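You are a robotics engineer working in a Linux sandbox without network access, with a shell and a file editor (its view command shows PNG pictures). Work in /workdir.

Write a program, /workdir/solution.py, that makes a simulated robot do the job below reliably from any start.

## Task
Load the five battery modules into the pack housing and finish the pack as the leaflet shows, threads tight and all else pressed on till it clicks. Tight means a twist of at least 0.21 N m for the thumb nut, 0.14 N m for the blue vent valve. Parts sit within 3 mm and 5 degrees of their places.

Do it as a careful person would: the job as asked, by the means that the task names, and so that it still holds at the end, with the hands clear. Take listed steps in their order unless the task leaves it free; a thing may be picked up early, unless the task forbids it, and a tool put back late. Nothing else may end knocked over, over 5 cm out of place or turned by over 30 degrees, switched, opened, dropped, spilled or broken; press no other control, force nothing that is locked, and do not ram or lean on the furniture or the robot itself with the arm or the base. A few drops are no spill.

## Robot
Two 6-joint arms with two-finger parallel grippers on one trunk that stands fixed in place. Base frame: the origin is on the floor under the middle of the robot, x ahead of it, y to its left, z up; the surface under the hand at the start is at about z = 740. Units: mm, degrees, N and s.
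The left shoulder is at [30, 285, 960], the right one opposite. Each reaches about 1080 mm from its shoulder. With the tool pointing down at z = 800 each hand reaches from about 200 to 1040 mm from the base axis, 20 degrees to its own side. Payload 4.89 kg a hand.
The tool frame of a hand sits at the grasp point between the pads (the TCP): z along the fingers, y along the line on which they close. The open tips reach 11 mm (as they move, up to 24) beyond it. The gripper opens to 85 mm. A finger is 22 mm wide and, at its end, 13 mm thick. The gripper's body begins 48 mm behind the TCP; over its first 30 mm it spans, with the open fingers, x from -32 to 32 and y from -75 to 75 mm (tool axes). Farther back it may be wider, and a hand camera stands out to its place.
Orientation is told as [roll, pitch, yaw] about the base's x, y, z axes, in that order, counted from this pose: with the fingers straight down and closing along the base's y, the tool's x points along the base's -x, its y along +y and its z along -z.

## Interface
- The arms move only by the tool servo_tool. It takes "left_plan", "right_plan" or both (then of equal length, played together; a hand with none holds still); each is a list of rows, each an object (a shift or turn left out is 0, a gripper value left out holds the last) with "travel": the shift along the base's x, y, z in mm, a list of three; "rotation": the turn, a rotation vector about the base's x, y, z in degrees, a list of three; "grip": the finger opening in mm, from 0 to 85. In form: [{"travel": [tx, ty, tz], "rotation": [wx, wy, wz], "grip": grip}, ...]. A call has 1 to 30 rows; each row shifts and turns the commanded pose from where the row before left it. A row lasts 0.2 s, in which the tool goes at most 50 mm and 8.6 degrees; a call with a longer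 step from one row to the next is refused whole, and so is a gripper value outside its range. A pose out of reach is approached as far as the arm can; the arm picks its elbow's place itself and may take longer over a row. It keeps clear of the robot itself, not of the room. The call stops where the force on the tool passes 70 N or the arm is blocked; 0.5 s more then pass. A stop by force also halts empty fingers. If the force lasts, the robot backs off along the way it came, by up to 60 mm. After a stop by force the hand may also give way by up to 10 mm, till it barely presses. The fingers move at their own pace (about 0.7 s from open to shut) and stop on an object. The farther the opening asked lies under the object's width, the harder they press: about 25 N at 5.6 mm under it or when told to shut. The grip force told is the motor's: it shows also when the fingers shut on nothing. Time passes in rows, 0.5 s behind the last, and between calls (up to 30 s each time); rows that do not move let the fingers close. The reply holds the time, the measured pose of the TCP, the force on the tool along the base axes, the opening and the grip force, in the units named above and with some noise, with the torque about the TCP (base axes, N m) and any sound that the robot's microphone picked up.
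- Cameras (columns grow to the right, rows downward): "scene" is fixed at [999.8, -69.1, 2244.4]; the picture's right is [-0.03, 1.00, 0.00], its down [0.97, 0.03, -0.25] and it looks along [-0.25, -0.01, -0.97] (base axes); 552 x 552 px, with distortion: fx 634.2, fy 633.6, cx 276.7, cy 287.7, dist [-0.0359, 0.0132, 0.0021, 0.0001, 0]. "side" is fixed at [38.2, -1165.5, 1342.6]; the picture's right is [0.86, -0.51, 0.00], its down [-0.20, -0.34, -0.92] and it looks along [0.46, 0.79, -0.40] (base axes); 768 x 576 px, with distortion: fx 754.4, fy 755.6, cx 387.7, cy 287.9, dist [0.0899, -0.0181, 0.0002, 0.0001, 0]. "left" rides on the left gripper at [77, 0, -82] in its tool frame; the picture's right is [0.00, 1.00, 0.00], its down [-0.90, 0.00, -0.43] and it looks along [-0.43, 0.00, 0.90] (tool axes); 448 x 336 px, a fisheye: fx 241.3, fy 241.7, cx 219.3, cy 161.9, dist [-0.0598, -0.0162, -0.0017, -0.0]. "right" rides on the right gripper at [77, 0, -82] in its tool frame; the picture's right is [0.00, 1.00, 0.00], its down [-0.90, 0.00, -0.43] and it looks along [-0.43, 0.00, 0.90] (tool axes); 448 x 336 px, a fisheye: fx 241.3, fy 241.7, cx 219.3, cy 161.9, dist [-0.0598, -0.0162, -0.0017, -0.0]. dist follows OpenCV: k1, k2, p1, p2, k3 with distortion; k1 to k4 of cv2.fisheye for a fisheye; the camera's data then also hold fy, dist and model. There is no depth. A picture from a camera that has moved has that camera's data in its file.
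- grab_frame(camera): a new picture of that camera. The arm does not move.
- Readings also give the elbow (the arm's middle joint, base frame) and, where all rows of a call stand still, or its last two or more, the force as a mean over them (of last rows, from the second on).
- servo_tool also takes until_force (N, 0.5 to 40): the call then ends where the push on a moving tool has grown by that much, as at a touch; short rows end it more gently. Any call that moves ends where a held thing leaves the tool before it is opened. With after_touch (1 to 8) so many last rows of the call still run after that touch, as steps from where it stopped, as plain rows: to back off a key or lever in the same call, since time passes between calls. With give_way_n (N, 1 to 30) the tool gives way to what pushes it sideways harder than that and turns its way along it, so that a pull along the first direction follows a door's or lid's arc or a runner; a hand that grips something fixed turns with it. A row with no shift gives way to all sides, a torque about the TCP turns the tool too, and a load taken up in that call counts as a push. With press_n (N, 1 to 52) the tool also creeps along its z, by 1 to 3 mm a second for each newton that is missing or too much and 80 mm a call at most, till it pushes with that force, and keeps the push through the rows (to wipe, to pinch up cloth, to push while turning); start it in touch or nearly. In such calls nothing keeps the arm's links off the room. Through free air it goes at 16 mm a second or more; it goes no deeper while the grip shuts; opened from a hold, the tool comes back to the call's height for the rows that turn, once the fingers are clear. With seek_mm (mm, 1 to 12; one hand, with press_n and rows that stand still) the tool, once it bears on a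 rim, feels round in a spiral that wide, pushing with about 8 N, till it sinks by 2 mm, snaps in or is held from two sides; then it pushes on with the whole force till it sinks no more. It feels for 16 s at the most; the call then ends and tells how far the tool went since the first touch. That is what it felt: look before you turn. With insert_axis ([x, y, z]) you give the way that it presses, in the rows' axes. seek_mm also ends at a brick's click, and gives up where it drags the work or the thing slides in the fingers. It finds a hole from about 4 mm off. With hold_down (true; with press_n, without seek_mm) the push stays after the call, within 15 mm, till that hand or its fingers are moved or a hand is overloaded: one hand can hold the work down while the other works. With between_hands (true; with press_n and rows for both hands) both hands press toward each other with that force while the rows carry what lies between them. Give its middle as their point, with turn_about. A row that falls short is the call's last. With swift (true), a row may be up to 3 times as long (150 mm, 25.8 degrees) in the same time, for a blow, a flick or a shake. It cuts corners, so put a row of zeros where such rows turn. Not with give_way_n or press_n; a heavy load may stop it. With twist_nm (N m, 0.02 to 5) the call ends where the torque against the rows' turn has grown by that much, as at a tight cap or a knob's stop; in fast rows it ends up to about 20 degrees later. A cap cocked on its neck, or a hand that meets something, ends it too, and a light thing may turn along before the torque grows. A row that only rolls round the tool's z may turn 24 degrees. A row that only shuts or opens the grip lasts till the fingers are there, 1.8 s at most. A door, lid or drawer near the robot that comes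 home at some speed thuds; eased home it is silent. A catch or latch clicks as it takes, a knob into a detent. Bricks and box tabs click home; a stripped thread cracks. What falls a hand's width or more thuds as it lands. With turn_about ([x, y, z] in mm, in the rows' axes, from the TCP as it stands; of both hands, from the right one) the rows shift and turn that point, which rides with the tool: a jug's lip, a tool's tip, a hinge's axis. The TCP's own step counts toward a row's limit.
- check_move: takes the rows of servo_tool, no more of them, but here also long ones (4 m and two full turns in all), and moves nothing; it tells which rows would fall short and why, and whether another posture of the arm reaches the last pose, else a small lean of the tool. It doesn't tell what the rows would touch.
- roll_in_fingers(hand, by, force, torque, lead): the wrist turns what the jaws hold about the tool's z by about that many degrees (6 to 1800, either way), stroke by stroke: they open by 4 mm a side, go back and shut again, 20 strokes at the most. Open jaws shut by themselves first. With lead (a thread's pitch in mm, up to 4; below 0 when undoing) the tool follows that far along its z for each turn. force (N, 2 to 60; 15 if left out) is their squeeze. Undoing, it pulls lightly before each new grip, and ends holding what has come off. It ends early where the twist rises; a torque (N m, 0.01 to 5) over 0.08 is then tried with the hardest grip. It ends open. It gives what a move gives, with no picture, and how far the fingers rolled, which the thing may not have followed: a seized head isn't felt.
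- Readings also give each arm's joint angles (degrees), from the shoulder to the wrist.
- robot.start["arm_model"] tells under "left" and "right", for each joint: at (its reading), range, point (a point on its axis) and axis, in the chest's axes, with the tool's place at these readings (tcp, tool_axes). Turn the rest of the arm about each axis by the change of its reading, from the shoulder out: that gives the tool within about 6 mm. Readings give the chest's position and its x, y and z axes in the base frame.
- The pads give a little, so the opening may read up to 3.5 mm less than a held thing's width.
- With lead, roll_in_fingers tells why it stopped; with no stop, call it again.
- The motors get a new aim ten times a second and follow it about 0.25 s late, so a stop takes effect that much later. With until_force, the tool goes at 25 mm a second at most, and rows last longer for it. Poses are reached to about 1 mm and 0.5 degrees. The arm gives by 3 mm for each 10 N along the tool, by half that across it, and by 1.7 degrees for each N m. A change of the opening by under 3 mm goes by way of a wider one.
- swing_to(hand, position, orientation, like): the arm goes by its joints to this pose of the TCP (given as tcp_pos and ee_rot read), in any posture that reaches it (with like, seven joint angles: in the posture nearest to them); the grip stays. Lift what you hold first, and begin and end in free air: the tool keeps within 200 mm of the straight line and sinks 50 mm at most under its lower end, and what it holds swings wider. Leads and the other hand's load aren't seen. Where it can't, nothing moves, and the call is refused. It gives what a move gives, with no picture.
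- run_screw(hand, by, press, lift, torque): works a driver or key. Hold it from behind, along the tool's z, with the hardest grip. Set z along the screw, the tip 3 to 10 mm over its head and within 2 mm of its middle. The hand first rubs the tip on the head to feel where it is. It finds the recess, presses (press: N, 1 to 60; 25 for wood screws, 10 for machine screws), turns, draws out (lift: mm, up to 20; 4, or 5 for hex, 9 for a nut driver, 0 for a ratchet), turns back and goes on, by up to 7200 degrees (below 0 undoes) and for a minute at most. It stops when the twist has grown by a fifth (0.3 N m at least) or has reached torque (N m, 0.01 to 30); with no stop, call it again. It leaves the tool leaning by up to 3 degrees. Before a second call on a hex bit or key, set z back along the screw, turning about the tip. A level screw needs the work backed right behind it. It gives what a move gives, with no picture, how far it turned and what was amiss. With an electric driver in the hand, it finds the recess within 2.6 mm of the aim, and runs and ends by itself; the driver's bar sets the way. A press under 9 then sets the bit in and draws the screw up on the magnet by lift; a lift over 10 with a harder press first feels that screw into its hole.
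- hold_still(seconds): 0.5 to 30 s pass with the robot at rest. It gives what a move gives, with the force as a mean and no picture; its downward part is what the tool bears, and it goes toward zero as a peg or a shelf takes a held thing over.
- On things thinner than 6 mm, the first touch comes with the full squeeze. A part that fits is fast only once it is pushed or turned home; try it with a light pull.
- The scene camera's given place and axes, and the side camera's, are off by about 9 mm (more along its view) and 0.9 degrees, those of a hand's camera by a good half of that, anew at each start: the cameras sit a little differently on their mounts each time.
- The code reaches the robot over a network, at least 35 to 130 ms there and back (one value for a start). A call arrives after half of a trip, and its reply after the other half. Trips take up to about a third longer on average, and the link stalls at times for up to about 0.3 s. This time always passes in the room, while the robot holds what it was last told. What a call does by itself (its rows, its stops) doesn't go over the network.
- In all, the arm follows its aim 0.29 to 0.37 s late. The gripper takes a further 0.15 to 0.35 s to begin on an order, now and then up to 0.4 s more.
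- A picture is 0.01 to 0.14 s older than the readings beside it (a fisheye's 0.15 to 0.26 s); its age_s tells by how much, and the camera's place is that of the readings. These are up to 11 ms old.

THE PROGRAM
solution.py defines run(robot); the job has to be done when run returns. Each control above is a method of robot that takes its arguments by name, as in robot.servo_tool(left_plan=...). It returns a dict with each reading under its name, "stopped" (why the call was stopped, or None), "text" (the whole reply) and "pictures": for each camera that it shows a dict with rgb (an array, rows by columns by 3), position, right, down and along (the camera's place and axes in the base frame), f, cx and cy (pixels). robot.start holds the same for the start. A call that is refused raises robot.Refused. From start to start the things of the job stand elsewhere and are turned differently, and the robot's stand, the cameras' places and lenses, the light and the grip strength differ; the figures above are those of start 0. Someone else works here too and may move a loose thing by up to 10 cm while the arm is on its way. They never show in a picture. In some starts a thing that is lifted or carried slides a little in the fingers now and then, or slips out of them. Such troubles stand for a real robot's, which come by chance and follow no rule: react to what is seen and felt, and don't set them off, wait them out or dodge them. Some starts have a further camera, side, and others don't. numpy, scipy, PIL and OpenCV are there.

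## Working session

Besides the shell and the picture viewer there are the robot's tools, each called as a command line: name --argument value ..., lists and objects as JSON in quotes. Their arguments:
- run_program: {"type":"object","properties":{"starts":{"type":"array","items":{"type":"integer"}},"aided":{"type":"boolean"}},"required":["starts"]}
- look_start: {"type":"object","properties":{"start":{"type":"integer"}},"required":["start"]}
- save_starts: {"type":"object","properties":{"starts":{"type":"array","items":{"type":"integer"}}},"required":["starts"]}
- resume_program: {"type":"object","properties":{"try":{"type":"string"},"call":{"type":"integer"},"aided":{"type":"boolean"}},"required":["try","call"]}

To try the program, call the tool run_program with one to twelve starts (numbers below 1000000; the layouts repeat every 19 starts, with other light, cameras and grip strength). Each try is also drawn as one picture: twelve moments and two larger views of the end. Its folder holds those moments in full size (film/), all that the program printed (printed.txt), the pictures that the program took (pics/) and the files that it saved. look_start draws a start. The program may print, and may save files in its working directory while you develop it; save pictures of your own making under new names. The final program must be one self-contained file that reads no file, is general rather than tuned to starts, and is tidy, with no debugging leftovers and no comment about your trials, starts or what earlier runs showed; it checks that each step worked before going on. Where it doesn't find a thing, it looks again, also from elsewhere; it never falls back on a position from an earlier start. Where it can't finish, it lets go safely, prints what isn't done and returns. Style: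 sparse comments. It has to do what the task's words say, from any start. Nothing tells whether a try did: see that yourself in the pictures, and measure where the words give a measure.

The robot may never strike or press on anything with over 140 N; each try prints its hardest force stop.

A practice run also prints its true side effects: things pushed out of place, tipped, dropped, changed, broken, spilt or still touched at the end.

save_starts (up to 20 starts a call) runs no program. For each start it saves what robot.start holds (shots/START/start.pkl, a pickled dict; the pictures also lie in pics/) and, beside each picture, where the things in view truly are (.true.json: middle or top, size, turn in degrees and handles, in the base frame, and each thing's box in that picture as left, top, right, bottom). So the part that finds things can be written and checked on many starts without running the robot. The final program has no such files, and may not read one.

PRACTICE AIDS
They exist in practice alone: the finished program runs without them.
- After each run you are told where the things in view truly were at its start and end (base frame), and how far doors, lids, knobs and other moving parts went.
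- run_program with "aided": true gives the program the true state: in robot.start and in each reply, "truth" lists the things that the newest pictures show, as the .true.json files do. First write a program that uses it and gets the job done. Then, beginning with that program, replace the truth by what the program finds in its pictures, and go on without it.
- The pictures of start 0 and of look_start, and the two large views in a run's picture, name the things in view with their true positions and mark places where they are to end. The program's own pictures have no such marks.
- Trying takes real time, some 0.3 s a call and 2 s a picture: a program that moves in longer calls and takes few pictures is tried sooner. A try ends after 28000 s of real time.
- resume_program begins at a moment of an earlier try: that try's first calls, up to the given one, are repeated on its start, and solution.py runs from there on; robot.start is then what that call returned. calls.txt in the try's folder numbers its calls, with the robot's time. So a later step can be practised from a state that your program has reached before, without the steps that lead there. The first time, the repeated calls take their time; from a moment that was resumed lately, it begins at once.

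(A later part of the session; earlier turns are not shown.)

run_program --starts '[58,59,60,61,63,64,65,66,67,68,69,73]'

```text
start 58: the program ran to its end; ended at 1569 s after 938 calls; force stops 0; side effects: none; picture: runs/031_start58/film.png
truly, at the start (base frame, mm): small battery module middle [525.0, 408.0, 766.0], turned -8.0 degrees; small battery module middle [723.0, 404.0, 766.0], turned 8.0 degrees; small battery module middle [629.0, 379.0, 766.0], turned -3.0 degrees; small battery module middle [482.0, -289.0, 766.0], turned -20.0 degrees; small battery module middle [597.0, -278.0, 766.0], turned 8.0 degrees; black clamp bar middle [714.0, 80.0, 757.0], turned -88.0 degrees; thumb nut middle [776.0, 200.0, 749.0], turned 65.0 degrees; thumb nut middle [773.0, 144.0, 749.0], turned -174.0 degrees; orange busbar link middle [712.0, -201.0, 750.0], turned -175.0 degrees; orange busbar link middle [723.0, -290.0, 750.0], turned -114.0 degrees; orange busbar link middle [898.0, -252.0, 750.0], turned -3.0 degrees; orange busbar link middle [866.0, -170.0, 750.0], turned -10.0 degrees; red pole cover middle [777.0, 87.0, 751.0], turned -147.0 degrees; black pole cover middle [787.0, -36.0, 751.0], turned -112.0 degrees; yellow coolant cap middle [891.0, 346.0, 751.0], turned -78.0 degrees; yellow coolant cap middle [825.0, 400.0, 751.0], turned 177.0 degrees
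truly, at the end (base frame, mm): small battery module middle [535.0, -74.0, 788.0], turned -90.0 degrees; small battery module middle [535.0, 143.0, 788.0], turned 90.0 degrees; small battery module middle [535.0, 70.0, 788.0], turned -90.0 degrees; small battery module middle [535.0, 215.0, 788.0], turned -90.0 degrees; small battery module middle [536.0, -1.0, 788.0], turned 90.0 degrees; black clamp bar middle [534.0, 70.0, 807.0], turned -90.0 degrees; thumb nut middle [535.0, -128.0, 821.0], turned 48.0 degrees; thumb nut middle [535.0, 268.0, 821.0], turned 135.0 degrees; orange busbar link middle [490.0, -38.0, 813.0], turned -90.0 degrees; orange busbar link middle [580.0, 34.0, 813.0], turned -90.0 degrees; orange busbar link middle [490.0, 106.0, 813.0], turned 90.0 degrees; orange busbar link middle [580.0, 178.0, 813.0], turned -90.0 degrees; red pole cover middle [490.0, 214.0, 814.0], turned -87.0 degrees; black pole cover middle [580.0, -74.0, 814.0], turned -81.0 degrees; yellow coolant cap middle [634.0, -55.0, 794.0], turned -77.0 degrees; yellow coolant cap middle [634.0, -112.0, 795.0], turned 178.0 degrees
Trying again: the link wasn't where it had been seen.
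The pack is done.
real 2148 cpu 118

start 59: the program ran to its end; ended at 1444 s after 902 calls; force stops 0; side effects: none; picture: runs/031_start59/film.png
truly, at the start (base frame, mm): small battery module middle [479.0, 313.0, 766.0], turned -17.0 degrees; small battery module middle [614.0, 317.0, 766.0], turned -150.0 degrees; small battery module middle [723.0, 376.0, 766.0], turned -9.0 degrees; small battery module middle [503.0, -344.0, 766.0], turned -176.0 degrees; small battery module middle [598.0, -364.0, 766.0], turned 4.0 degrees; black clamp bar middle [710.0, -30.0, 757.0], turned -90.0 degrees; thumb nut middle [825.0, 37.0, 749.0], turned -119.0 degrees; thumb nut middle [900.0, 185.0, 749.0], turned 77.0 degrees; orange busbar link middle [722.0, -307.0, 750.0], turned -161.0 degrees; orange busbar link middle [444.0, -425.0, 750.0], turned -87.0 degrees; orange busbar link middle [723.0, -448.0, 750.0], turned 106.0 degrees; orange busbar link middle [783.0, -194.0, 750.0], turned 114.0 degrees; red pole cover middle [828.0, -101.0, 751.0], turned -35.0 degrees; black pole cover middle [766.0, 38.0, 751.0], turned 27.0 degrees; yellow coolant cap middle [848.0, 142.0, 751.0], turned -20.0 degrees; yellow coolant cap middle [836.0, 231.0, 751.0], turned 103.0 degrees
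truly, at the end (base frame, mm): small battery module middle [535.0, -174.0, 788.0], turned -90.0 degrees; small battery module middle [535.0, 42.0, 788.0], turned 90.0 degrees; small battery module middle [535.0, 114.0, 788.0], turned -90.0 degrees; small battery module middle [536.0, -101.0, 788.0], turned 90.0 degrees; small battery module middle [534.0, -30.0, 788.0], turned -90.0 degrees; black clamp bar middle [534.0, -29.0, 807.0], turned -90.0 degrees; thumb nut middle [535.0, -228.0, 821.0], turned -137.0 degrees; thumb nut middle [535.0, 168.0, 821.0], turned -23.0 degrees; orange busbar link middle [490.0, 6.0, 813.0], turned -90.0 degrees; orange busbar link middle [490.0, -138.0, 813.0], turned -90.0 degrees; orange busbar link middle [580.0, 78.0, 813.0], turned 90.0 degrees; orange busbar link middle [580.0, -66.0, 813.0], turned 90.0 degrees; red pole cover middle [490.0, 114.0, 814.0], turned -33.0 degrees; black pole cover middle [580.0, -174.0, 814.0], turned 26.0 degrees; yellow coolant cap middle [634.0, -155.0, 794.0], turned -22.0 degrees; yellow coolant cap middle [634.0, -212.0, 794.0], turned 105.0 degrees
Trying again: the thumb nut slid in the fingers.
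The pack is done.
real 2040 cpu 86

start 60: the program ran to its end; ended at 1756 s after 984 calls; force stops 0; side effects: none; picture: runs/031_start60/film.png
truly, at the start (base frame, mm): small battery module middle [511.0, 564.0, 766.0], turned -4.0 degrees; small battery module middle [642.0, 438.0, 766.0], turned -13.0 degrees; small battery module middle [808.0, 428.0, 766.0], turned 85.0 degrees; small battery module middle [499.0, -188.0, 766.0], turned -172.0 degrees; small battery module middle [587.0, -331.0, 766.0], turned -180.0 degrees; black clamp bar middle [760.0, 120.0, 757.0], turned -90.0 degrees; thumb nut middle [826.0, 138.0, 749.0], turned 39.0 degrees; thumb nut middle [873.0, -48.0, 749.0], turned 79.0 degrees; orange busbar link middle [785.0, -400.0, 750.0], turned -17.0 degrees; orange busbar link middle [626.0, -161.0, 750.0], turned 125.0 degrees; orange busbar link middle [870.0, -202.0, 750.0], turned -176.0 degrees; orange busbar link middle [812.0, 16.0, 750.0], turned -90.0 degrees; red pole cover middle [851.0, 368.0, 751.0], turned 178.0 degrees; black pole cover middle [841.0, -118.0, 751.0], turned 118.0 degrees; yellow coolant cap middle [882.0, 155.0, 751.0], turned 112.0 degrees; yellow coolant cap middle [701.0, 578.0, 751.0], turned -176.0 degrees
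truly, at the end (base frame, mm): small battery module middle [586.0, -24.0, 788.0], turned -90.0 degrees; small battery module middle [585.0, 264.0, 788.0], turned -90.0 degrees; small battery module middle [585.0, 191.0, 788.0], turned 90.0 degrees; small battery module middle [586.0, 47.0, 788.0], turned 90.0 degrees; small battery module middle [585.0, 120.0, 788.0], turned -90.0 degrees; black clamp bar middle [586.0, 119.0, 807.0], turned -90.0 degrees; thumb nut middle [585.0, -78.0, 821.0], turned 9.0 degrees; thumb nut middle [585.0, 318.0, 821.0], turned 21.0 degrees; orange busbar link middle [630.0, 84.0, 813.0], turned -90.0 degrees; orange busbar link middle [540.0, 12.0, 813.0], turned 90.0 degrees; orange busbar link middle [540.0, 156.0, 813.0], turned -90.0 degrees; orange busbar link middle [630.0, 228.0, 813.0], turned -90.0 degrees; red pole cover middle [540.0, 264.0, 814.0], turned 179.0 degrees; black pole cover middle [630.0, -24.0, 814.0], turned 118.0 degrees; yellow coolant cap middle [684.0, -5.0, 794.0], turned 111.0 degrees; yellow coolant cap middle [684.0, -62.0, 794.0], turned -177.0 degrees
Trying again: the module slid in the fingers.
The pack is done.
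real 2451 cpu 151

start 61: the program ran to its end; ended at 1652 s after 994 calls; force stops 0; side effects: none; picture: runs/031_start61/film.png
truly, at the start (base frame, mm): small battery module middle [523.0, 350.0, 766.0], turned 168.0 degrees; small battery module middle [625.0, 395.0, 766.0], turned -17.0 degrees; small battery module middle [743.0, 360.0, 766.0], turned 90.0 degrees; small battery module middle [569.0, -297.0, 766.0], turned 41.0 degrees; small battery module middle [634.0, -480.0, 766.0], turned 119.0 degrees; black clamp bar middle [758.0, 23.0, 757.0], turned -89.0 degrees; thumb nut middle [841.0, 226.0, 749.0], turned -148.0 degrees; thumb nut middle [872.0, 78.0, 749.0], turned 61.0 degrees; orange busbar link middle [827.0, -410.0, 750.0], turned -176.0 degrees; orange busbar link middle [694.0, -338.0, 750.0], turned 138.0 degrees; orange busbar link middle [808.0, -276.0, 750.0], turned 163.0 degrees; orange busbar link middle [839.0, -180.0, 750.0], turned -7.0 degrees; red pole cover middle [940.0, 210.0, 751.0], turned 142.0 degrees; black pole cover middle [854.0, -331.0, 751.0], turned 86.0 degrees; yellow coolant cap middle [756.0, 299.0, 751.0], turned -138.0 degrees; yellow coolant cap middle [856.0, 139.0, 751.0], turned 112.0 degrees
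truly, at the end (base frame, mm): small battery module middle [585.0, 20.0, 788.0], turned -90.0 degrees; small battery module middle [585.0, 91.0, 788.0], turned 90.0 degrees; small battery module middle [585.0, 164.0, 788.0], turned -90.0 degrees; small battery module middle [584.0, -124.0, 788.0], turned -90.0 degrees; small battery module middle [585.0, -52.0, 788.0], turned 90.0 degrees; black clamp bar middle [585.0, 20.0, 807.0], turned -90.0 degrees; thumb nut middle [585.0, 218.0, 821.0], turned 159.0 degrees; thumb nut middle [585.0, -178.0, 821.0], turned 31.0 degrees; orange busbar link middle [630.0, 128.0, 813.0], turned -90.0 degrees; orange busbar link middle [540.0, -88.0, 813.0], turned 90.0 degrees; orange busbar link middle [630.0, -16.0, 813.0], turned 90.0 degrees; orange busbar link middle [540.0, 56.0, 813.0], turned -90.0 degrees; red pole cover middle [540.0, 164.0, 814.0], turned 110.0 degrees; black pole cover middle [630.0, -124.0, 814.0], turned 85.0 degrees; yellow coolant cap middle [684.0, -162.0, 794.0], turned -140.0 degrees; yellow coolant cap middle [684.0, -105.0, 794.0], turned 111.0 degrees
Trying again: the module slid in the fingers.
The pack is done.
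real 2339 cpu 143

start 63: the program ran to its end; ended at 1396 s after 876 calls; force stops 0; side effects: none; picture: runs/031_start63/film.png
truly, at the start (base frame, mm): small battery module middle [436.0, 275.0, 766.0], turned 88.0 degrees; small battery module middle [461.0, 416.0, 766.0], turned 160.0 degrees; small battery module middle [600.0, 359.0, 766.0], turned 178.0 degrees; small battery module middle [512.0, -386.0, 766.0], turned 86.0 degrees; small battery module middle [535.0, -298.0, 766.0], turned 79.0 degrees; black clamp bar middle [670.0, 12.0, 757.0], turned -91.0 degrees; thumb nut middle [699.0, 298.0, 749.0], turned 40.0 degrees; thumb nut middle [751.0, -15.0, 749.0], turned -57.0 degrees; orange busbar link middle [815.0, -399.0, 750.0], turned 51.0 degrees; orange busbar link middle [692.0, -445.0, 750.0], turned 43.0 degrees; orange busbar link middle [827.0, -282.0, 750.0], turned 42.0 degrees; orange busbar link middle [744.0, -192.0, 750.0], turned -88.0 degrees; red pole cover middle [741.0, 74.0, 751.0], turned 168.0 degrees; black pole cover middle [763.0, -95.0, 751.0], turned 9.0 degrees; yellow coolant cap middle [768.0, 348.0, 751.0], turned -63.0 degrees; yellow coolant cap middle [725.0, 143.0, 751.0], turned -19.0 degrees
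truly, at the end (base frame, mm): small battery module middle [485.0, 163.0, 788.0], turned -90.0 degrees; small battery module middle [485.0, -124.0, 788.0], turned -90.0 degrees; small battery module middle [485.0, 92.0, 788.0], turned 90.0 degrees; small battery module middle [484.0, -52.0, 788.0], turned 90.0 degrees; small battery module middle [485.0, 20.0, 788.0], turned -90.0 degrees; black clamp bar middle [486.0, 19.0, 807.0], turned -90.0 degrees; thumb nut middle [485.0, 218.0, 821.0], turned 6.0 degrees; thumb nut middle [485.0, -178.0, 821.0], turned -116.0 degrees; orange busbar link middle [440.0, -88.0, 813.0], turned 90.0 degrees; orange busbar link middle [530.0, 128.0, 813.0], turned 90.0 degrees; orange busbar link middle [440.0, 56.0, 813.0], turned 90.0 degrees; orange busbar link middle [530.0, -16.0, 813.0], turned -90.0 degrees; red pole cover middle [440.0, 164.0, 814.0], turned -134.0 degrees; black pole cover middle [530.0, -124.0, 814.0], turned 8.0 degrees; yellow coolant cap middle [584.0, -105.0, 794.0], turned -63.0 degrees; yellow coolant cap middle [584.0, -162.0, 794.0], turned 11.0 degrees
The pack is done.
real 1937 cpu 95

start 64: the program ran to its end; ended at 2931 s after 1731 calls; force stops 0; side effects: none; picture: runs/031_start64/film.png
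truly, at the start (base frame, mm): small battery module middle [517.0, 350.0, 766.0], turned -13.0 degrees; small battery module middle [623.0, 328.0, 766.0], turned 7.0 degrees; small battery module middle [812.0, 505.0, 766.0], turned 23.0 degrees; small battery module middle [699.0, -398.0, 766.0], turned 87.0 degrees; small battery module middle [878.0, -286.0, 766.0], turned -83.0 degrees; black clamp bar middle [770.0, -18.0, 757.0], turned -95.0 degrees; thumb nut middle [810.0, 292.0, 749.0], turned 172.0 degrees; thumb nut middle [860.0, 120.0, 749.0], turned -129.0 degrees; orange busbar link middle [608.0, -295.0, 750.0], turned 135.0 degrees; orange busbar link middle [820.0, -450.0, 750.0], turned -84.0 degrees; orange busbar link middle [569.0, -403.0, 750.0], turned -87.0 degrees; orange busbar link middle [885.0, -35.0, 750.0], turned -106.0 degrees; red pole cover middle [750.0, 301.0, 751.0], turned 150.0 degrees; black pole cover middle [696.0, 279.0, 751.0], turned 19.0 degrees; yellow coolant cap middle [877.0, 353.0, 751.0], turned -98.0 degrees; yellow coolant cap middle [861.0, 264.0, 751.0], turned 146.0 degrees
truly, at the end (base frame, mm): small battery module middle [585.0, 93.0, 789.0], turned 90.0 degrees; small battery module middle [585.0, -124.0, 788.0], turned -90.0 degrees; small battery module middle [585.0, 165.0, 789.0], turned -90.0 degrees; small battery module middle [586.0, -51.0, 788.0], turned 90.0 degrees; small battery module middle [586.0, 21.0, 788.0], turned -90.0 degrees; black clamp bar middle [585.0, 20.0, 808.0], turned -90.0 degrees; thumb nut middle [585.0, 218.0, 825.0], turned -13.0 degrees; thumb nut middle [585.0, -178.0, 821.0], turned 64.0 degrees; orange busbar link middle [608.0, -295.0, 750.0], turned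 135.0 degrees; orange busbar link middle [820.0, -450.0, 750.0], turned -84.0 degrees; orange busbar link middle [569.0, -403.0, 750.0], turned -87.0 degrees; orange busbar link middle [885.0, -35.0, 750.0], turned -106.0 degrees; red pole cover middle [750.0, 301.0, 751.0], turned 150.0 degrees; black pole cover middle [696.0, 279.0, 751.0], turned 19.0 degrees; yellow coolant cap middle [877.0, 353.0, 751.0], turned -98.0 degrees; yellow coolant cap middle [861.0, 264.0, 751.0], turned 146.0 degrees
Trying again: the module slid in the fingers.
Trying again: the module slid in the fingers.
Trying again: the module slid in the fingers.
Trying again: stopped in row 5 (left hand): the held thing left the tool; the commanded pose is now the measured one.
Trying again: the module slid in the fingers.
Trying again: stopped in row 5 (left hand): the held thing left the tool; the commanded pose is now the measured one.
Trying again: the thumb nut doesn't sit in its place.
Trying again: stopped in row 1 (left hand): the held thing left the tool; the commanded pose is now the measured one.
Trying again: no thumb nut was found.
Trying again: no thumb nut was found.
Trying again: no thumb nut was found.
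Trying again: no thumb nut was found.
Trying again: no thumb nut was found.
Trying again: no thumb nut was found.
Giving up: the thumb nut failed too often.
Not done: fit 1 x thumb nut, fit 4 x link, fit 1 x red pole cover, fit 1 x black pole cover, fit 2 x coolant cap, fit 1 x vent valve, fit 1 x controller, fit 1 x service plug, tighten each thumb nut, tighten each vent valve.
real 3932 cpu 496

start 65: the program ran to its end; ended at 1571 s after 965 calls; force stops 0; side effects: none; picture: runs/031_start65/film.png
truly, at the start (base frame, mm): small battery module middle [645.0, 407.0, 766.0], turned -175.0 degrees; small battery module middle [634.0, 231.0, 766.0], turned 29.0 degrees; small battery module middle [745.0, 215.0, 766.0], turned -176.0 degrees; small battery module middle [583.0, -434.0, 766.0], turned -2.0 degrees; small battery module middle [698.0, -399.0, 766.0], turned -65.0 degrees; black clamp bar middle [808.0, -77.0, 757.0], turned -92.0 degrees; thumb nut middle [862.0, 99.0, 749.0], turned -147.0 degrees; thumb nut middle [1032.0, -264.0, 749.0], turned 112.0 degrees; orange busbar link middle [950.0, -301.0, 750.0], turned -134.0 degrees; orange busbar link middle [846.0, -472.0, 750.0], turned 154.0 degrees; orange busbar link middle [978.0, -519.0, 750.0], turned 75.0 degrees; orange busbar link middle [699.0, -617.0, 750.0], turned 166.0 degrees; red pole cover middle [887.0, 219.0, 751.0], turned -11.0 degrees; black pole cover middle [819.0, -381.0, 751.0], turned 96.0 degrees; yellow coolant cap middle [882.0, 157.0, 751.0], turned 165.0 degrees; yellow coolant cap middle [869.0, 326.0, 751.0], turned 124.0 degrees
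truly, at the end (base frame, mm): small battery module middle [635.0, -8.0, 788.0], turned 90.0 degrees; small battery module middle [635.0, -224.0, 788.0], turned -90.0 degrees; small battery module middle [634.0, 64.0, 788.0], turned -90.0 degrees; small battery module middle [634.0, -152.0, 788.0], turned 90.0 degrees; small battery module middle [634.0, -79.0, 788.0], turned -90.0 degrees; black clamp bar middle [634.0, -80.0, 807.0], turned -90.0 degrees; thumb nut middle [635.0, -278.0, 821.0], turned -148.0 degrees; thumb nut middle [635.0, 118.0, 821.0], turned 77.0 degrees; orange busbar link middle [590.0, -188.0, 813.0], turned -90.0 degrees; orange busbar link middle [680.0, -116.0, 813.0], turned 90.0 degrees; orange busbar link middle [680.0, 28.0, 813.0], turned 90.0 degrees; orange busbar link middle [590.0, -44.0, 813.0], turned 90.0 degrees; red pole cover middle [590.0, 64.0, 814.0], turned -11.0 degrees; black pole cover middle [680.0, -224.0, 814.0], turned 97.0 degrees; yellow coolant cap middle [734.0, -205.0, 794.0], turned -150.0 degrees; yellow coolant cap middle [734.0, -262.0, 795.0], turned -129.0 degrees
The pack is done.
real 2178 cpu 96

start 66: the program ran to its end; ended at 1725 s after 1072 calls; force stops 0; side effects: none; picture: runs/031_start66/film.png
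truly, at the start (base frame, mm): small battery module middle [485.0, 264.0, 766.0], turned -152.0 degrees; small battery module middle [576.0, 300.0, 766.0], turned 0.0 degrees; small battery module middle [659.0, 330.0, 766.0], turned -165.0 degrees; small battery module middle [474.0, -371.0, 766.0], turned 1.0 degrees; small battery module middle [548.0, -366.0, 766.0], turned -1.0 degrees; black clamp bar middle [712.0, -20.0, 757.0], turned -89.0 degrees; thumb nut middle [752.0, 269.0, 749.0], turned 167.0 degrees; thumb nut middle [779.0, -38.0, 749.0], turned 155.0 degrees; orange busbar link middle [433.0, -203.0, 750.0], turned 101.0 degrees; orange busbar link middle [604.0, -492.0, 750.0], turned 21.0 degrees; orange busbar link middle [796.0, -306.0, 750.0], turned 86.0 degrees; orange busbar link middle [632.0, -338.0, 750.0], turned -51.0 degrees; red pole cover middle [677.0, 449.0, 751.0], turned 68.0 degrees; black pole cover middle [783.0, -182.0, 751.0], turned 168.0 degrees; yellow coolant cap middle [800.0, 202.0, 751.0], turned -50.0 degrees; yellow coolant cap middle [775.0, 19.0, 751.0], turned 61.0 degrees
truly, at the end (base frame, mm): small battery module middle [535.0, -173.0, 788.0], turned -90.0 degrees; small battery module middle [535.0, 114.0, 789.0], turned -90.0 degrees; small battery module middle [535.0, -102.0, 788.0], turned 90.0 degrees; small battery module middle [536.0, -30.0, 789.0], turned -90.0 degrees; small battery module middle [536.0, 42.0, 788.0], turned 90.0 degrees; black clamp bar middle [536.0, -29.0, 807.0], turned -90.0 degrees; thumb nut middle [535.0, 168.0, 822.0], turned -155.0 degrees; thumb nut middle [535.0, -228.0, 821.0], turned 55.0 degrees; orange busbar link middle [580.0, 78.0, 813.0], turned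 90.0 degrees; orange busbar link middle [490.0, -138.0, 813.0], turned 90.0 degrees; orange busbar link middle [490.0, 6.0, 813.0], turned 90.0 degrees; orange busbar link middle [580.0, -66.0, 813.0], turned -90.0 degrees; red pole cover middle [490.0, 114.0, 814.0], turned 69.0 degrees; black pole cover middle [580.0, -174.0, 814.0], turned 169.0 degrees; yellow coolant cap middle [634.0, -155.0, 794.0], turned -50.0 degrees; yellow coolant cap middle [634.0, -212.0, 794.0], turned 62.0 degrees
Trying again: the thumb nut doesn't get tight.
The pack is done.
real 2410 cpu 131

start 67: the program ran to its end; ended at 1874 s after 1103 calls; force stops 0; side effects: none; picture: runs/031_start67/film.png
truly, at the start (base frame, mm): small battery module middle [428.0, 329.0, 766.0], turned -29.0 degrees; small battery module middle [522.0, 322.0, 766.0], turned 1.0 degrees; small battery module middle [633.0, 352.0, 766.0], turned 180.0 degrees; small battery module middle [451.0, -413.0, 766.0], turned -120.0 degrees; small battery module middle [779.0, -417.0, 766.0], turned -32.0 degrees; black clamp bar middle [666.0, -49.0, 757.0], turned -88.0 degrees; thumb nut middle [741.0, 216.0, 749.0], turned 41.0 degrees; thumb nut middle [783.0, -288.0, 749.0], turned -155.0 degrees; orange busbar link middle [544.0, -425.0, 750.0], turned 91.0 degrees; orange busbar link middle [639.0, -343.0, 750.0], turned -4.0 degrees; orange busbar link middle [724.0, -547.0, 750.0], turned 9.0 degrees; orange busbar link middle [719.0, -230.0, 750.0], turned -95.0 degrees; red pole cover middle [726.0, -140.0, 751.0], turned -91.0 degrees; black pole cover middle [765.0, -69.0, 751.0], turned -8.0 degrees; yellow coolant cap middle [840.0, 263.0, 751.0], turned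 -122.0 degrees; yellow coolant cap middle [456.0, 216.0, 751.0], turned -140.0 degrees
truly, at the end (base frame, mm): small battery module middle [485.0, -173.0, 788.0], turned -90.0 degrees; small battery module middle [485.0, -30.0, 788.0], turned -90.0 degrees; small battery module middle [485.0, 42.0, 788.0], turned 90.0 degrees; small battery module middle [485.0, -102.0, 788.0], turned 90.0 degrees; small battery module middle [485.0, 114.0, 788.0], turned -90.0 degrees; black clamp bar middle [486.0, -30.0, 807.0], turned -90.0 degrees; thumb nut middle [485.0, 168.0, 821.0], turned 1.0 degrees; thumb nut middle [485.0, -228.0, 821.0], turned 140.0 degrees; orange busbar link middle [530.0, -66.0, 813.0], turned 90.0 degrees; orange busbar link middle [440.0, 6.0, 813.0], turned -90.0 degrees; orange busbar link middle [530.0, 78.0, 813.0], turned 90.0 degrees; orange busbar link middle [440.0, -138.0, 813.0], turned -89.0 degrees; red pole cover middle [440.0, 114.0, 814.0], turned 0.0 degrees; black pole cover middle [530.0, -174.0, 814.0], turned -7.0 degrees; yellow coolant cap middle [584.0, -212.0, 794.0], turned -121.0 degrees; yellow coolant cap middle [584.0, -155.0, 794.0], turned 135.0 degrees
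Trying again: the module slid in the fingers.
Trying again: the module slid in the fingers.
Trying again: the module slid in the fingers.
Trying again: the fingers met something over the coolant cap.
The pack is done.
real 2553 cpu 194

start 68: the program ran to its end; ended at 1581 s after 944 calls; force stops 0; side effects: none; picture: runs/031_start68/film.png
truly, at the start (base frame, mm): small battery module middle [432.0, 366.0, 766.0], turned 177.0 degrees; small battery module middle [519.0, 410.0, 766.0], turned 173.0 degrees; small battery module middle [600.0, 394.0, 766.0], turned -3.0 degrees; small battery module middle [553.0, -351.0, 766.0], turned -9.0 degrees; small battery module middle [664.0, -317.0, 766.0], turned -91.0 degrees; black clamp bar middle [660.0, 20.0, 757.0], turned -90.0 degrees; thumb nut middle [717.0, 70.0, 749.0], turned -89.0 degrees; thumb nut middle [781.0, -102.0, 749.0], turned -61.0 degrees; orange busbar link middle [451.0, -317.0, 750.0], turned 44.0 degrees; orange busbar link middle [757.0, -486.0, 750.0], turned -160.0 degrees; orange busbar link middle [694.0, -399.0, 750.0], turned 155.0 degrees; orange busbar link middle [772.0, -286.0, 750.0], turned 93.0 degrees; red pole cover middle [713.0, 193.0, 751.0], turned 115.0 degrees; black pole cover middle [739.0, -47.0, 751.0], turned -133.0 degrees; yellow coolant cap middle [771.0, 16.0, 751.0], turned -172.0 degrees; yellow coolant cap middle [773.0, 281.0, 751.0], turned -136.0 degrees
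truly, at the end (base frame, mm): small battery module middle [485.0, -52.0, 788.0], turned 90.0 degrees; small battery module middle [485.0, 20.0, 788.0], turned -90.0 degrees; small battery module middle [485.0, -124.0, 788.0], turned -90.0 degrees; small battery module middle [485.0, 92.0, 788.0], turned 90.0 degrees; small battery module middle [485.0, 164.0, 788.0], turned -90.0 degrees; black clamp bar middle [485.0, 20.0, 807.0], turned -90.0 degrees; thumb nut middle [485.0, -178.0, 821.0], turned -113.0 degrees; thumb nut middle [485.0, 218.0, 821.0], turned -115.0 degrees; orange busbar link middle [440.0, -88.0, 813.0], turned 90.0 degrees; orange busbar link middle [440.0, 56.0, 813.0], turned -90.0 degrees; orange busbar link middle [530.0, 128.0, 813.0], turned 90.0 degrees; orange busbar link middle [530.0, -16.0, 813.0], turned 90.0 degrees; red pole cover middle [440.0, 164.0, 814.0], turned 176.0 degrees; black pole cover middle [530.0, -124.0, 814.0], turned -135.0 degrees; yellow coolant cap middle [584.0, -162.0, 794.0], turned -173.0 degrees; yellow coolant cap middle [584.0, -105.0, 794.0], turned -140.0 degrees
Trying again: the link wasn't where it had been seen.
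The pack is done.
real 2156 cpu 119

start 69: the program ran to its end; ended at 1619 s after 1028 calls; force stops 0; side effects: none; picture: runs/031_start69/film.png
truly, at the start (base frame, mm): small battery module middle [577.0, 407.0, 766.0], turned 2.0 degrees; small battery module middle [671.0, 440.0, 766.0], turned -13.0 degrees; small battery module middle [764.0, 415.0, 766.0], turned 3.0 degrees; small battery module middle [564.0, -269.0, 766.0], turned 5.0 degrees; small battery module middle [714.0, -307.0, 766.0], turned 14.0 degrees; black clamp bar middle [810.0, 70.0, 757.0], turned -90.0 degrees; thumb nut middle [866.0, 98.0, 749.0], turned -100.0 degrees; thumb nut middle [882.0, -26.0, 749.0], turned -44.0 degrees; orange busbar link middle [660.0, -191.0, 750.0], turned -24.0 degrees; orange busbar link middle [817.0, -235.0, 750.0], turned -127.0 degrees; orange busbar link middle [1022.0, -191.0, 750.0], turned -53.0 degrees; orange busbar link middle [870.0, -116.0, 750.0], turned -89.0 degrees; red pole cover middle [869.0, 47.0, 751.0], turned -90.0 degrees; black pole cover middle [870.0, 177.0, 751.0], turned -64.0 degrees; yellow coolant cap middle [873.0, 306.0, 751.0], turned 178.0 degrees; yellow coolant cap middle [949.0, 392.0, 751.0], turned -21.0 degrees
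truly, at the end (base frame, mm): small battery module middle [635.0, 70.0, 788.0], turned -90.0 degrees; small battery module middle [635.0, 142.0, 788.0], turned 90.0 degrees; small battery module middle [635.0, 215.0, 788.0], turned -90.0 degrees; small battery module middle [635.0, -74.0, 788.0], turned -90.0 degrees; small battery module middle [635.0, -2.0, 788.0], turned 90.0 degrees; black clamp bar middle [634.0, 70.0, 813.0], turned -90.0 degrees; thumb nut middle [635.0, -128.0, 821.0], turned 36.0 degrees; thumb nut middle [672.0, 181.0, 808.0], turned 132.0 degrees; orange busbar link middle [660.0, -191.0, 750.0], turned -24.0 degrees; orange busbar link middle [817.0, -235.0, 750.0], turned -127.0 degrees; orange busbar link middle [1022.0, -191.0, 750.0], turned -53.0 degrees; orange busbar link middle [870.0, -116.0, 750.0], turned -89.0 degrees; red pole cover middle [869.0, 47.0, 751.0], turned -90.0 degrees; black pole cover middle [870.0, 177.0, 751.0], turned -64.0 degrees; yellow coolant cap middle [873.0, 306.0, 751.0], turned 178.0 degrees; yellow coolant cap middle [949.0, 392.0, 751.0], turned -21.0 degrees
Trying again: stopped in row 5 (left hand): the held thing left the tool; the commanded pose is now the measured one.
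Trying again: no thumb nut was found.
Trying again: no thumb nut was found.
Trying again: no thumb nut was found.
Trying again: no thumb nut was found.
Trying again: no thumb nut was found.
Trying again: no thumb nut was found.
Trying again: no thumb nut was found.
Trying again: no thumb nut was found.
Giving up: the thumb nut failed too often.
Not done: fit 1 x thumb nut, fit 4 x link, fit 1 x red pole cover, fit 1 x black pole cover, fit 2 x coolant cap, fit 1 x vent valve, fit 1 x controller, fit 1 x service plug, tighten each thumb nut, tighten each vent valve.
real 2257 cpu 180

start 73: the program ran to its end; ended at 1429 s after 876 calls; force stops 0; side effects: none; picture: runs/031_start73/film.png
truly, at the start (base frame, mm): small battery module middle [430.0, 389.0, 766.0], turned 161.0 degrees; small battery module middle [550.0, 404.0, 766.0], turned -12.0 degrees; small battery module middle [803.0, 373.0, 766.0], turned 3.0 degrees; small battery module middle [413.0, -258.0, 766.0], turned -2.0 degrees; small battery module middle [510.0, -238.0, 766.0], turned -4.0 degrees; black clamp bar middle [675.0, 58.0, 757.0], turned -84.0 degrees; thumb nut middle [655.0, 320.0, 749.0], turned -177.0 degrees; thumb nut middle [767.0, 59.0, 749.0], turned 9.0 degrees; orange busbar link middle [585.0, -268.0, 750.0], turned -86.0 degrees; orange busbar link middle [478.0, -393.0, 750.0], turned 9.0 degrees; orange busbar link middle [634.0, -457.0, 750.0], turned 116.0 degrees; orange busbar link middle [694.0, -257.0, 750.0], turned 51.0 degrees; red pole cover middle [720.0, 328.0, 751.0], turned -80.0 degrees; black pole cover middle [570.0, -191.0, 751.0], turned 178.0 degrees; yellow coolant cap middle [542.0, 304.0, 751.0], turned -154.0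 degrees; yellow coolant cap middle [629.0, 388.0, 751.0], turned -127.0 degrees
truly, at the end (base frame, mm): small battery module middle [485.0, -2.0, 788.0], turned 90.0 degrees; small battery module middle [485.0, 142.0, 788.0], turned 90.0 degrees; small battery module middle [485.0, 214.0, 788.0], turned -90.0 degrees; small battery module middle [484.0, -73.0, 788.0], turned -90.0 degrees; small battery module middle [485.0, 70.0, 788.0], turned -90.0 degrees; black clamp bar middle [485.0, 70.0, 807.0], turned -90.0 degrees; thumb nut middle [485.0, 268.0, 821.0], turned 109.0 degrees; thumb nut middle [485.0, -128.0, 821.0], turned -14.0 degrees; orange busbar link middle [530.0, 34.0, 813.0], turned -90.0 degrees; orange busbar link middle [440.0, -38.0, 813.0], turned 90.0 degrees; orange busbar link middle [530.0, 178.0, 813.0], turned 90.0 degrees; orange busbar link middle [440.0, 106.0, 813.0], turned 90.0 degrees; red pole cover middle [440.0, 214.0, 814.0], turned -79.0 degrees; black pole cover middle [530.0, -74.0, 814.0], turned -137.0 degrees; yellow coolant cap middle [584.0, -55.0, 794.0], turned -95.0 degrees; yellow coolant cap middle [584.0, -112.0, 794.0], turned -127.0 degrees
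The pack is done.
real 1976 cpu 91
```

```bash
cd /workdir; for s in 64 66 69 58 59 60 61 63 65 67 68 73; do echo == $s; grep -n -E "PRESS (thumb|clamp)|TIGHT thumb|PROBE thumb|LOWER thumb|TROUBLE.*nut|DROP" runs/031_start$s/log.txt | cut -c1-170 | awk '{printf "%s; ", $0} END {print ""}' | sed 's/thumb nut//g; s/[0-9]*://g' | cut -c1-1100; done
```

```text
== 64
DROP module [590.57, 319.5, 837.63, 0.0, -0.2, -179.9]; PRESS clamp bar 0.27 1.3; PROBE  [0.0, 0.0] [-0.22, 0.06, -2.5, -0.1, 0.0, -0.06] [0.25, 0.43, 0.8, -0.02, -0.03, -0.0]; LOWER  1.1; PRESS  1.57 1.6; PRESS  -0.13 0.6; DROP  [809.37, 292.41, 841.13, 0.1, 0.0, -44.9]; PROBE  [0.0, 0.0] [-0.15, 0.51, -3.7, 0.0, 0.0, 0.14] [-0.15, -3.7, -0.5, -0.06, -0.01, 0.04]; LOWER  -0.1; PRESS  4.17 1.2; PRESS  3.17 0.4; PRESS  3.47 1.3; PRESS  3.37 0.1; TROUBLE the  doesn't sit in its place; DROP  [585.22, 216.28, 839.83, -0.1, 0.1, 151.6]; TROUBLE no  was found; TROUBLE no  was found; TROUBLE no  was found; TROUBLE no  was found; TROUBLE no  was found; TROUBLE no  was found; 
== 66
PRESS clamp bar -0.04 0.2; PROBE  [0.0, 0.0] [-0.24, 0.12, -2.9, -0.1, 0.3, 0.08] [0.78, -1.05, -0.4, -0.08, -0.04, -0.0]; LOWER  -0.3; PRESS  1.36 0.6; PRESS  -0.44 0.1; PROBE  [0.0, 0.0] [0.74, 0.14, -3.7, -0.0, 0.3, -0.32] [0.38, 0.4, -0.6, -0.04, 0.01, -0.05]; LOWER  -0.2; PRESS  1.66 0.3; PRESS  1.56 1.0; PRESS  1.66 0.1; PRESS  1.46 1.1; TROUBLE the  doesn't get tight; TIGHT  [0.19, 0.19, 0.25, 0.22, 0.16, 0.22, 0.17, 0.25, 0.15, 0.24, 0.19, 0.26, 0.25, 0.23, 0.18]; PRESS  0.46 0.2; TIGHT  [0.28, 0.23, 0.06, 0.33, 0.49]; PRESS  -0.14 1.4; TIGHT  [0.21, 0.17, 0.27, 0.27, 0.26, 0.22, 0.25, 0.25, 0.22, 0.17, 0.2, 0.21, 0.28, 0.21, 0.2]; PRESS  -0.04 0.8; 
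== 69
PRESS clamp bar 0.49 1.4; PROBE  [0.0, 0.0] [0.52, -0.31, -3.5, -0.1, 0.0, 0.26] [-0.65, -0.15, -1.02, 0.0, -0.0, -0.0]; LOWER  -0.0; PRESS  1.79 0.3; PRESS  -0.21 0.6; PROBE  [0.0, 0.0] [0.9, 0.18, -4.0, -0.1, -0.0, -0.34] [0.03, 0.02, 0.35, 0.02, 0.03, -0.02]; LOWER  1.2; TROUBLE no  was found; TROUBLE no  was found; TROUBLE no  was found; TROUBLE no  was found; TROUBLE no  was found; TROUBLE no  was found; TROUBLE no  was found; TROUBLE no  was found; 
== 58
PRESS clamp bar -0.0 1.3; PROBE  [0.0, 0.0] [-0.58, 0.21, -3.5, -0.5, -0.1, -0.22] [3.08, -0.27, 0.18, -0.05, -0.1, 0.02]; LOWER  -0.1; PRESS  1.0 0.4; PRESS  -0.0 0.6; PROBE  [0.0, 0.0] [0.79, 0.21, -1.6, 0.0, -0.1, -0.02] [-2.17, -0.8, 2.58, -0.02, 0.07, 0.04]; LOWER  1.1; PRESS  1.0 -0.2; PRESS  -0.1 -0.8; TIGHT  [0.15, 0.14, 0.16, 0.19, 0.16, 0.15, 0.17, 0.18, 0.21, 0.21, 0.24, 0.28, 0.23, 0.25, 0.22, 0.14, 0.08, 0.21, 0.31, 0.3]; PRESS  -0.3 0.1; TIGHT  [0.21, 0.08, 0.31, 0.23, 0.24, 0.22, 0.29, 0.3]; PRESS  -0.2 1.1; TIGHT  [0.42, 0.36]; PRESS  -0.2 -0.2; 
== 59
PRESS clamp bar -0.46 0.7; TROUBLE the  slid in the fingers; PROBE  [0.0, 0.0] [0.49, 0.65, -2.6, 0.0, 0.0, -0.12] [0.9, -0.5, -0.38, -0.02, 0.02, 0.01]; LOWER  0.0; PRESS  0.94 0.9; PRESS  -0.26 1.6; PROBE  [0.0, 0.0] [0.84, -0.29, -3.6, 0.1, -0.4, 0.08] [-2.9, 0.6, -0.25, 0.02, 0.13, -0.06]; LOWER  -0.0; PRESS  0.64 0.3; PRESS  0.14 1.5; TIGHT  [0.1, 0.1, 0.13, 0.1, 0.17, 0.1, 0.1, 0.21, 0.18, 0.15, 0.11, 0.24, 0.21, 0.23, 0.29, 0.32]; PRESS  -0.46 0.8; TIGHT  [0.12, 0.13, 0.15, 0.19, 0.1, 0.17, 0.2, 0.2, 0.22, 0.18, 0.27, 0.27, 0.23, 0.24, 0.29, 0.28]; PRESS  -0.46 1.2; TIGHT  [0.46]; PRESS  -0.56 0.6; 
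== 60
PRESS clamp bar 0.02 0.3; PROBE  [0.0, 0.0] [-0.59, 0.38, -3.9, -0.2, 0.1, -0.07] [1.25, -1.28, 0.3, -0.02, -0.04, 0.02]; LOWER  0.5; PRESS  1.02 0.2; PRESS  0.12 0.5; PROBE  [0.0, 0.0] [0.04, 0.47, -3.7, 0.0, 0.0, -0.07] [-0.5, 0.52, -0.32, -0.02, 0.02, -0.01]; LOWER  0.1; PRESS  1.22 0.4; PRESS  0.02 -0.9; TIGHT  [0.19, 0.2, 0.22, 0.26, 0.21, 0.26, 0.23, 0.25, 0.27, 0.29, 0.34]; PRESS  0.02 2.1; TIGHT  [0.13, 0.12, 0.18, 0.19, 0.21, 0.23, 0.18, 0.25, 0.28, 0.26, 0.33, 0.3]; PRESS  -0.18 1.7; TIGHT  [0.32, 0.35]; PRESS  -0.08 1.0; 
== 61
PRESS clamp bar -0.28 0.5; PROBE  [0.0, 0.0] [-0.62, -0.38, -2.9, 0.0, 0.0, 0.08] [0.82, -0.12, -0.78, -0.06, 0.03, -0.01]; LOWER  0.4; PRESS  0.92 1.4; PRESS  -0.18 0.8; PROBE  [0.0, 0.0] [0.09, -1.02, -3.0, -0.2, 0.1, -0.02] [2.18, 2.75, -0.2, 0.06, -0.04, 0.01]; LOWER  0.2; PRESS  1.22 -0.3; PRESS  -0.18 1.7; TIGHT  [0.2, 0.17, 0.17, 0.07, 0.21, 0.32, 0.27, 0.25, 0.32, 0.34]; PRESS  -0.48 0.9; TIGHT  [0.11, 0.19, 0.15, 0.12, 0.2, 0.19, 0.21, 0.23, 0.2, 0.23, 0.24, 0.25, 0.21, 0.25, 0.28, 0.22, 0.15, 0.03, 0.17, 0.28, 0.3]; PRESS  -0.18 1.3; TIGHT  [0.34, 0.4]; PRESS  -0.28 1.6; 
== 63
PRESS clamp bar 0.02 -0.1; PROBE  [0.0, 0.0] [0.23, -0.11, -3.8, -0.3, -0.1, -0.14] [-0.72, -0.12, 1.5, -0.02, -0.02, 0.0]; LOWER  0.1; PRESS  1.22 0.9; PRESS  -0.18 0.5; PROBE  [0.0, 0.0] [0.05, 0.07, -3.5, -0.3, 0.0, -0.34] [-0.8, -0.43, 0.03, -0.02, -0.02, 0.02]; LOWER  -0.1; PRESS  1.12 -0.2; PRESS  0.22 0.3; TIGHT  [0.17, 0.1, 0.14, 0.09, 0.23, 0.16, 0.26, 0.2, 0.25, 0.21, 0.27, 0.26, 0.29, 0.26, 0.28, 0.36]; PRESS  -0.08 -0.5; TIGHT  [0.35, 0.3]; PRESS  -0.08 1.1; TIGHT  [0.3, 0.33]; PRESS  0.02 -0.2; 
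== 65
PRESS clamp bar -0.4 1.0; PROBE  [0.0, 0.0] [0.8, 0.52, -2.1, -0.3, 0.2, -0.14] [-4.7, -2.25, 10.4, -0.1, 0.16, 0.0]; PROBE  [-0.63, -0.3] [0.2, 0.52, -4.4, -0.1, -0.1, -0.04] [-0.1, -0.35, 0.3, -0.01, 0.03, -0.03]; LOWER  -0.0; PRESS  0.7 0.8; PRESS  -0.1 0.9; PROBE  [0.0, 0.0] [-0.45, -0.19, -4.6, 0.2, 0.0, 0.26] [-0.6, -0.15, 0.53, 0.02, 0.01, 0.02]; LOWER  0.4; PRESS  0.4 0.9; PRESS  0.1 -0.1; TIGHT  [0.12, 0.1, 0.13, 0.12, 0.18, 0.12, 0.2, 0.16, 0.22, 0.23, 0.27, 0.21, 0.3, 0.28]; PRESS  -0.6 1.5; TIGHT  [0.08, 0.05, 0.08, 0.09, 0.1, 0.11, 0.1, 0.09, 0.12, 0.17, 0.15, 0.17, 0.13, 0.16, 0.14, 0.16, 0.17, 0.16, 0.18, 0.22, 0.17, 0.21, 0.24, 0.23, 0.24, 0; PRESS  -0.3 1.2; TIGHT  [0.15, 0.33, 0.49]; PRESS  -0.6 1.1; 
== 67
PRESS clamp bar 0.06 0.6; PROBE  [0.0, 0.0] [-0.05, 0.05, -3.6, 0.0, -0.0, -0.1] [0.0, -1.12, -0.82, -0.01, -0.04, -0.02]; LOWER  0.1; PRESS  1.26 0.4; PRESS  -0.34 0.7; PROBE  [0.0, 0.0] [-0.46, -0.03, -3.4, 0.3, 0.0, 0.0] [-0.2, -0.57, 0.38, 0.02, 0.01, 0.01]; LOWER  0.1; PRESS  1.26 1.0; PRESS  0.26 1.4; TIGHT  [0.15, 0.13, 0.14, 0.18, 0.14, 0.15, 0.16, 0.2, 0.2, 0.27, 0.22, 0.22, 0.29, 0.26, 0.27, 0.27, 0.31, 0.36]; PRESS  -0.04 1.3; TIGHT  [0.32, 0.26, 0.2, 0.19, 0.2, 0.12, 0.05, 0.03, 0.15, 0.22, 0.26, 0.26, 0.2, 0.12, 0.12]; PRESS  0.06 0.1; TIGHT  [0.29, 0.35]; PRESS  0.16 1.4; 
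== 68
PRESS clamp bar -0.15 0.6; PROBE  [0.0, 0.0] [-0.33, -0.23, -3.7, 0.0, 0.0, -0.07] [0.85, 0.62, 0.0, 0.06, 0.0, 0.05]; LOWER  0.2; PRESS  1.05 0.6; PRESS  -0.35 0.0; PROBE  [0.0, 0.0] [-0.11, 0.58, -3.6, 0.1, 0.1, -0.17] [0.52, 0.42, -0.2, -0.02, -0.03, -0.04]; LOWER  -0.2; PRESS  0.95 1.5; PRESS  -0.25 1.0; TIGHT  [0.15, 0.14, 0.16, 0.19, 0.2, 0.2, 0.27, 0.23, 0.24, 0.29, 0.26, 0.27, 0.32, 0.36]; PRESS  -0.05 0.5; TIGHT  [0.22, 0.2, 0.19, 0.11, 0.27, 0.23, 0.26, 0.3, 0.32]; PRESS  -0.15 0.9; TIGHT  [0.27, 0.33, 0.31]; PRESS  -0.25 -0.6; 
== 73
PRESS clamp bar -0.18 1.3; PROBE  [0.0, 0.0] [1.04, -0.3, -3.6, -0.1, -0.0, 0.28] [-0.82, -0.2, -0.3, 0.04, 0.05, 0.04]; LOWER  0.1; PRESS  0.92 0.8; PRESS  -0.18 1.2; PROBE  [0.0, 0.0] [0.17, -0.37, -1.7, -0.1, -0.1, 0.38] [-3.1, -0.15, 4.52, 0.0, 0.06, -0.01]; LOWER  0.1; PRESS  0.92 0.0; PRESS  -0.08 0.2; TIGHT  [0.15, 0.12, 0.13, 0.17, 0.15, 0.16, 0.21, 0.15, 0.22, 0.21, 0.18, 0.28, 0.32]; PRESS  -0.38 0.7; TIGHT  [0.13, 0.13, 0.15, 0.12, 0.18, 0.18, 0.18, 0.06, 0.21, 0.21, 0.24, 0.17, 0.21, 0.23, 0.29, 0.3]; PRESS  -0.18 1.0; TIGHT  [0.48]; PRESS  -0.48 1.4; 
```

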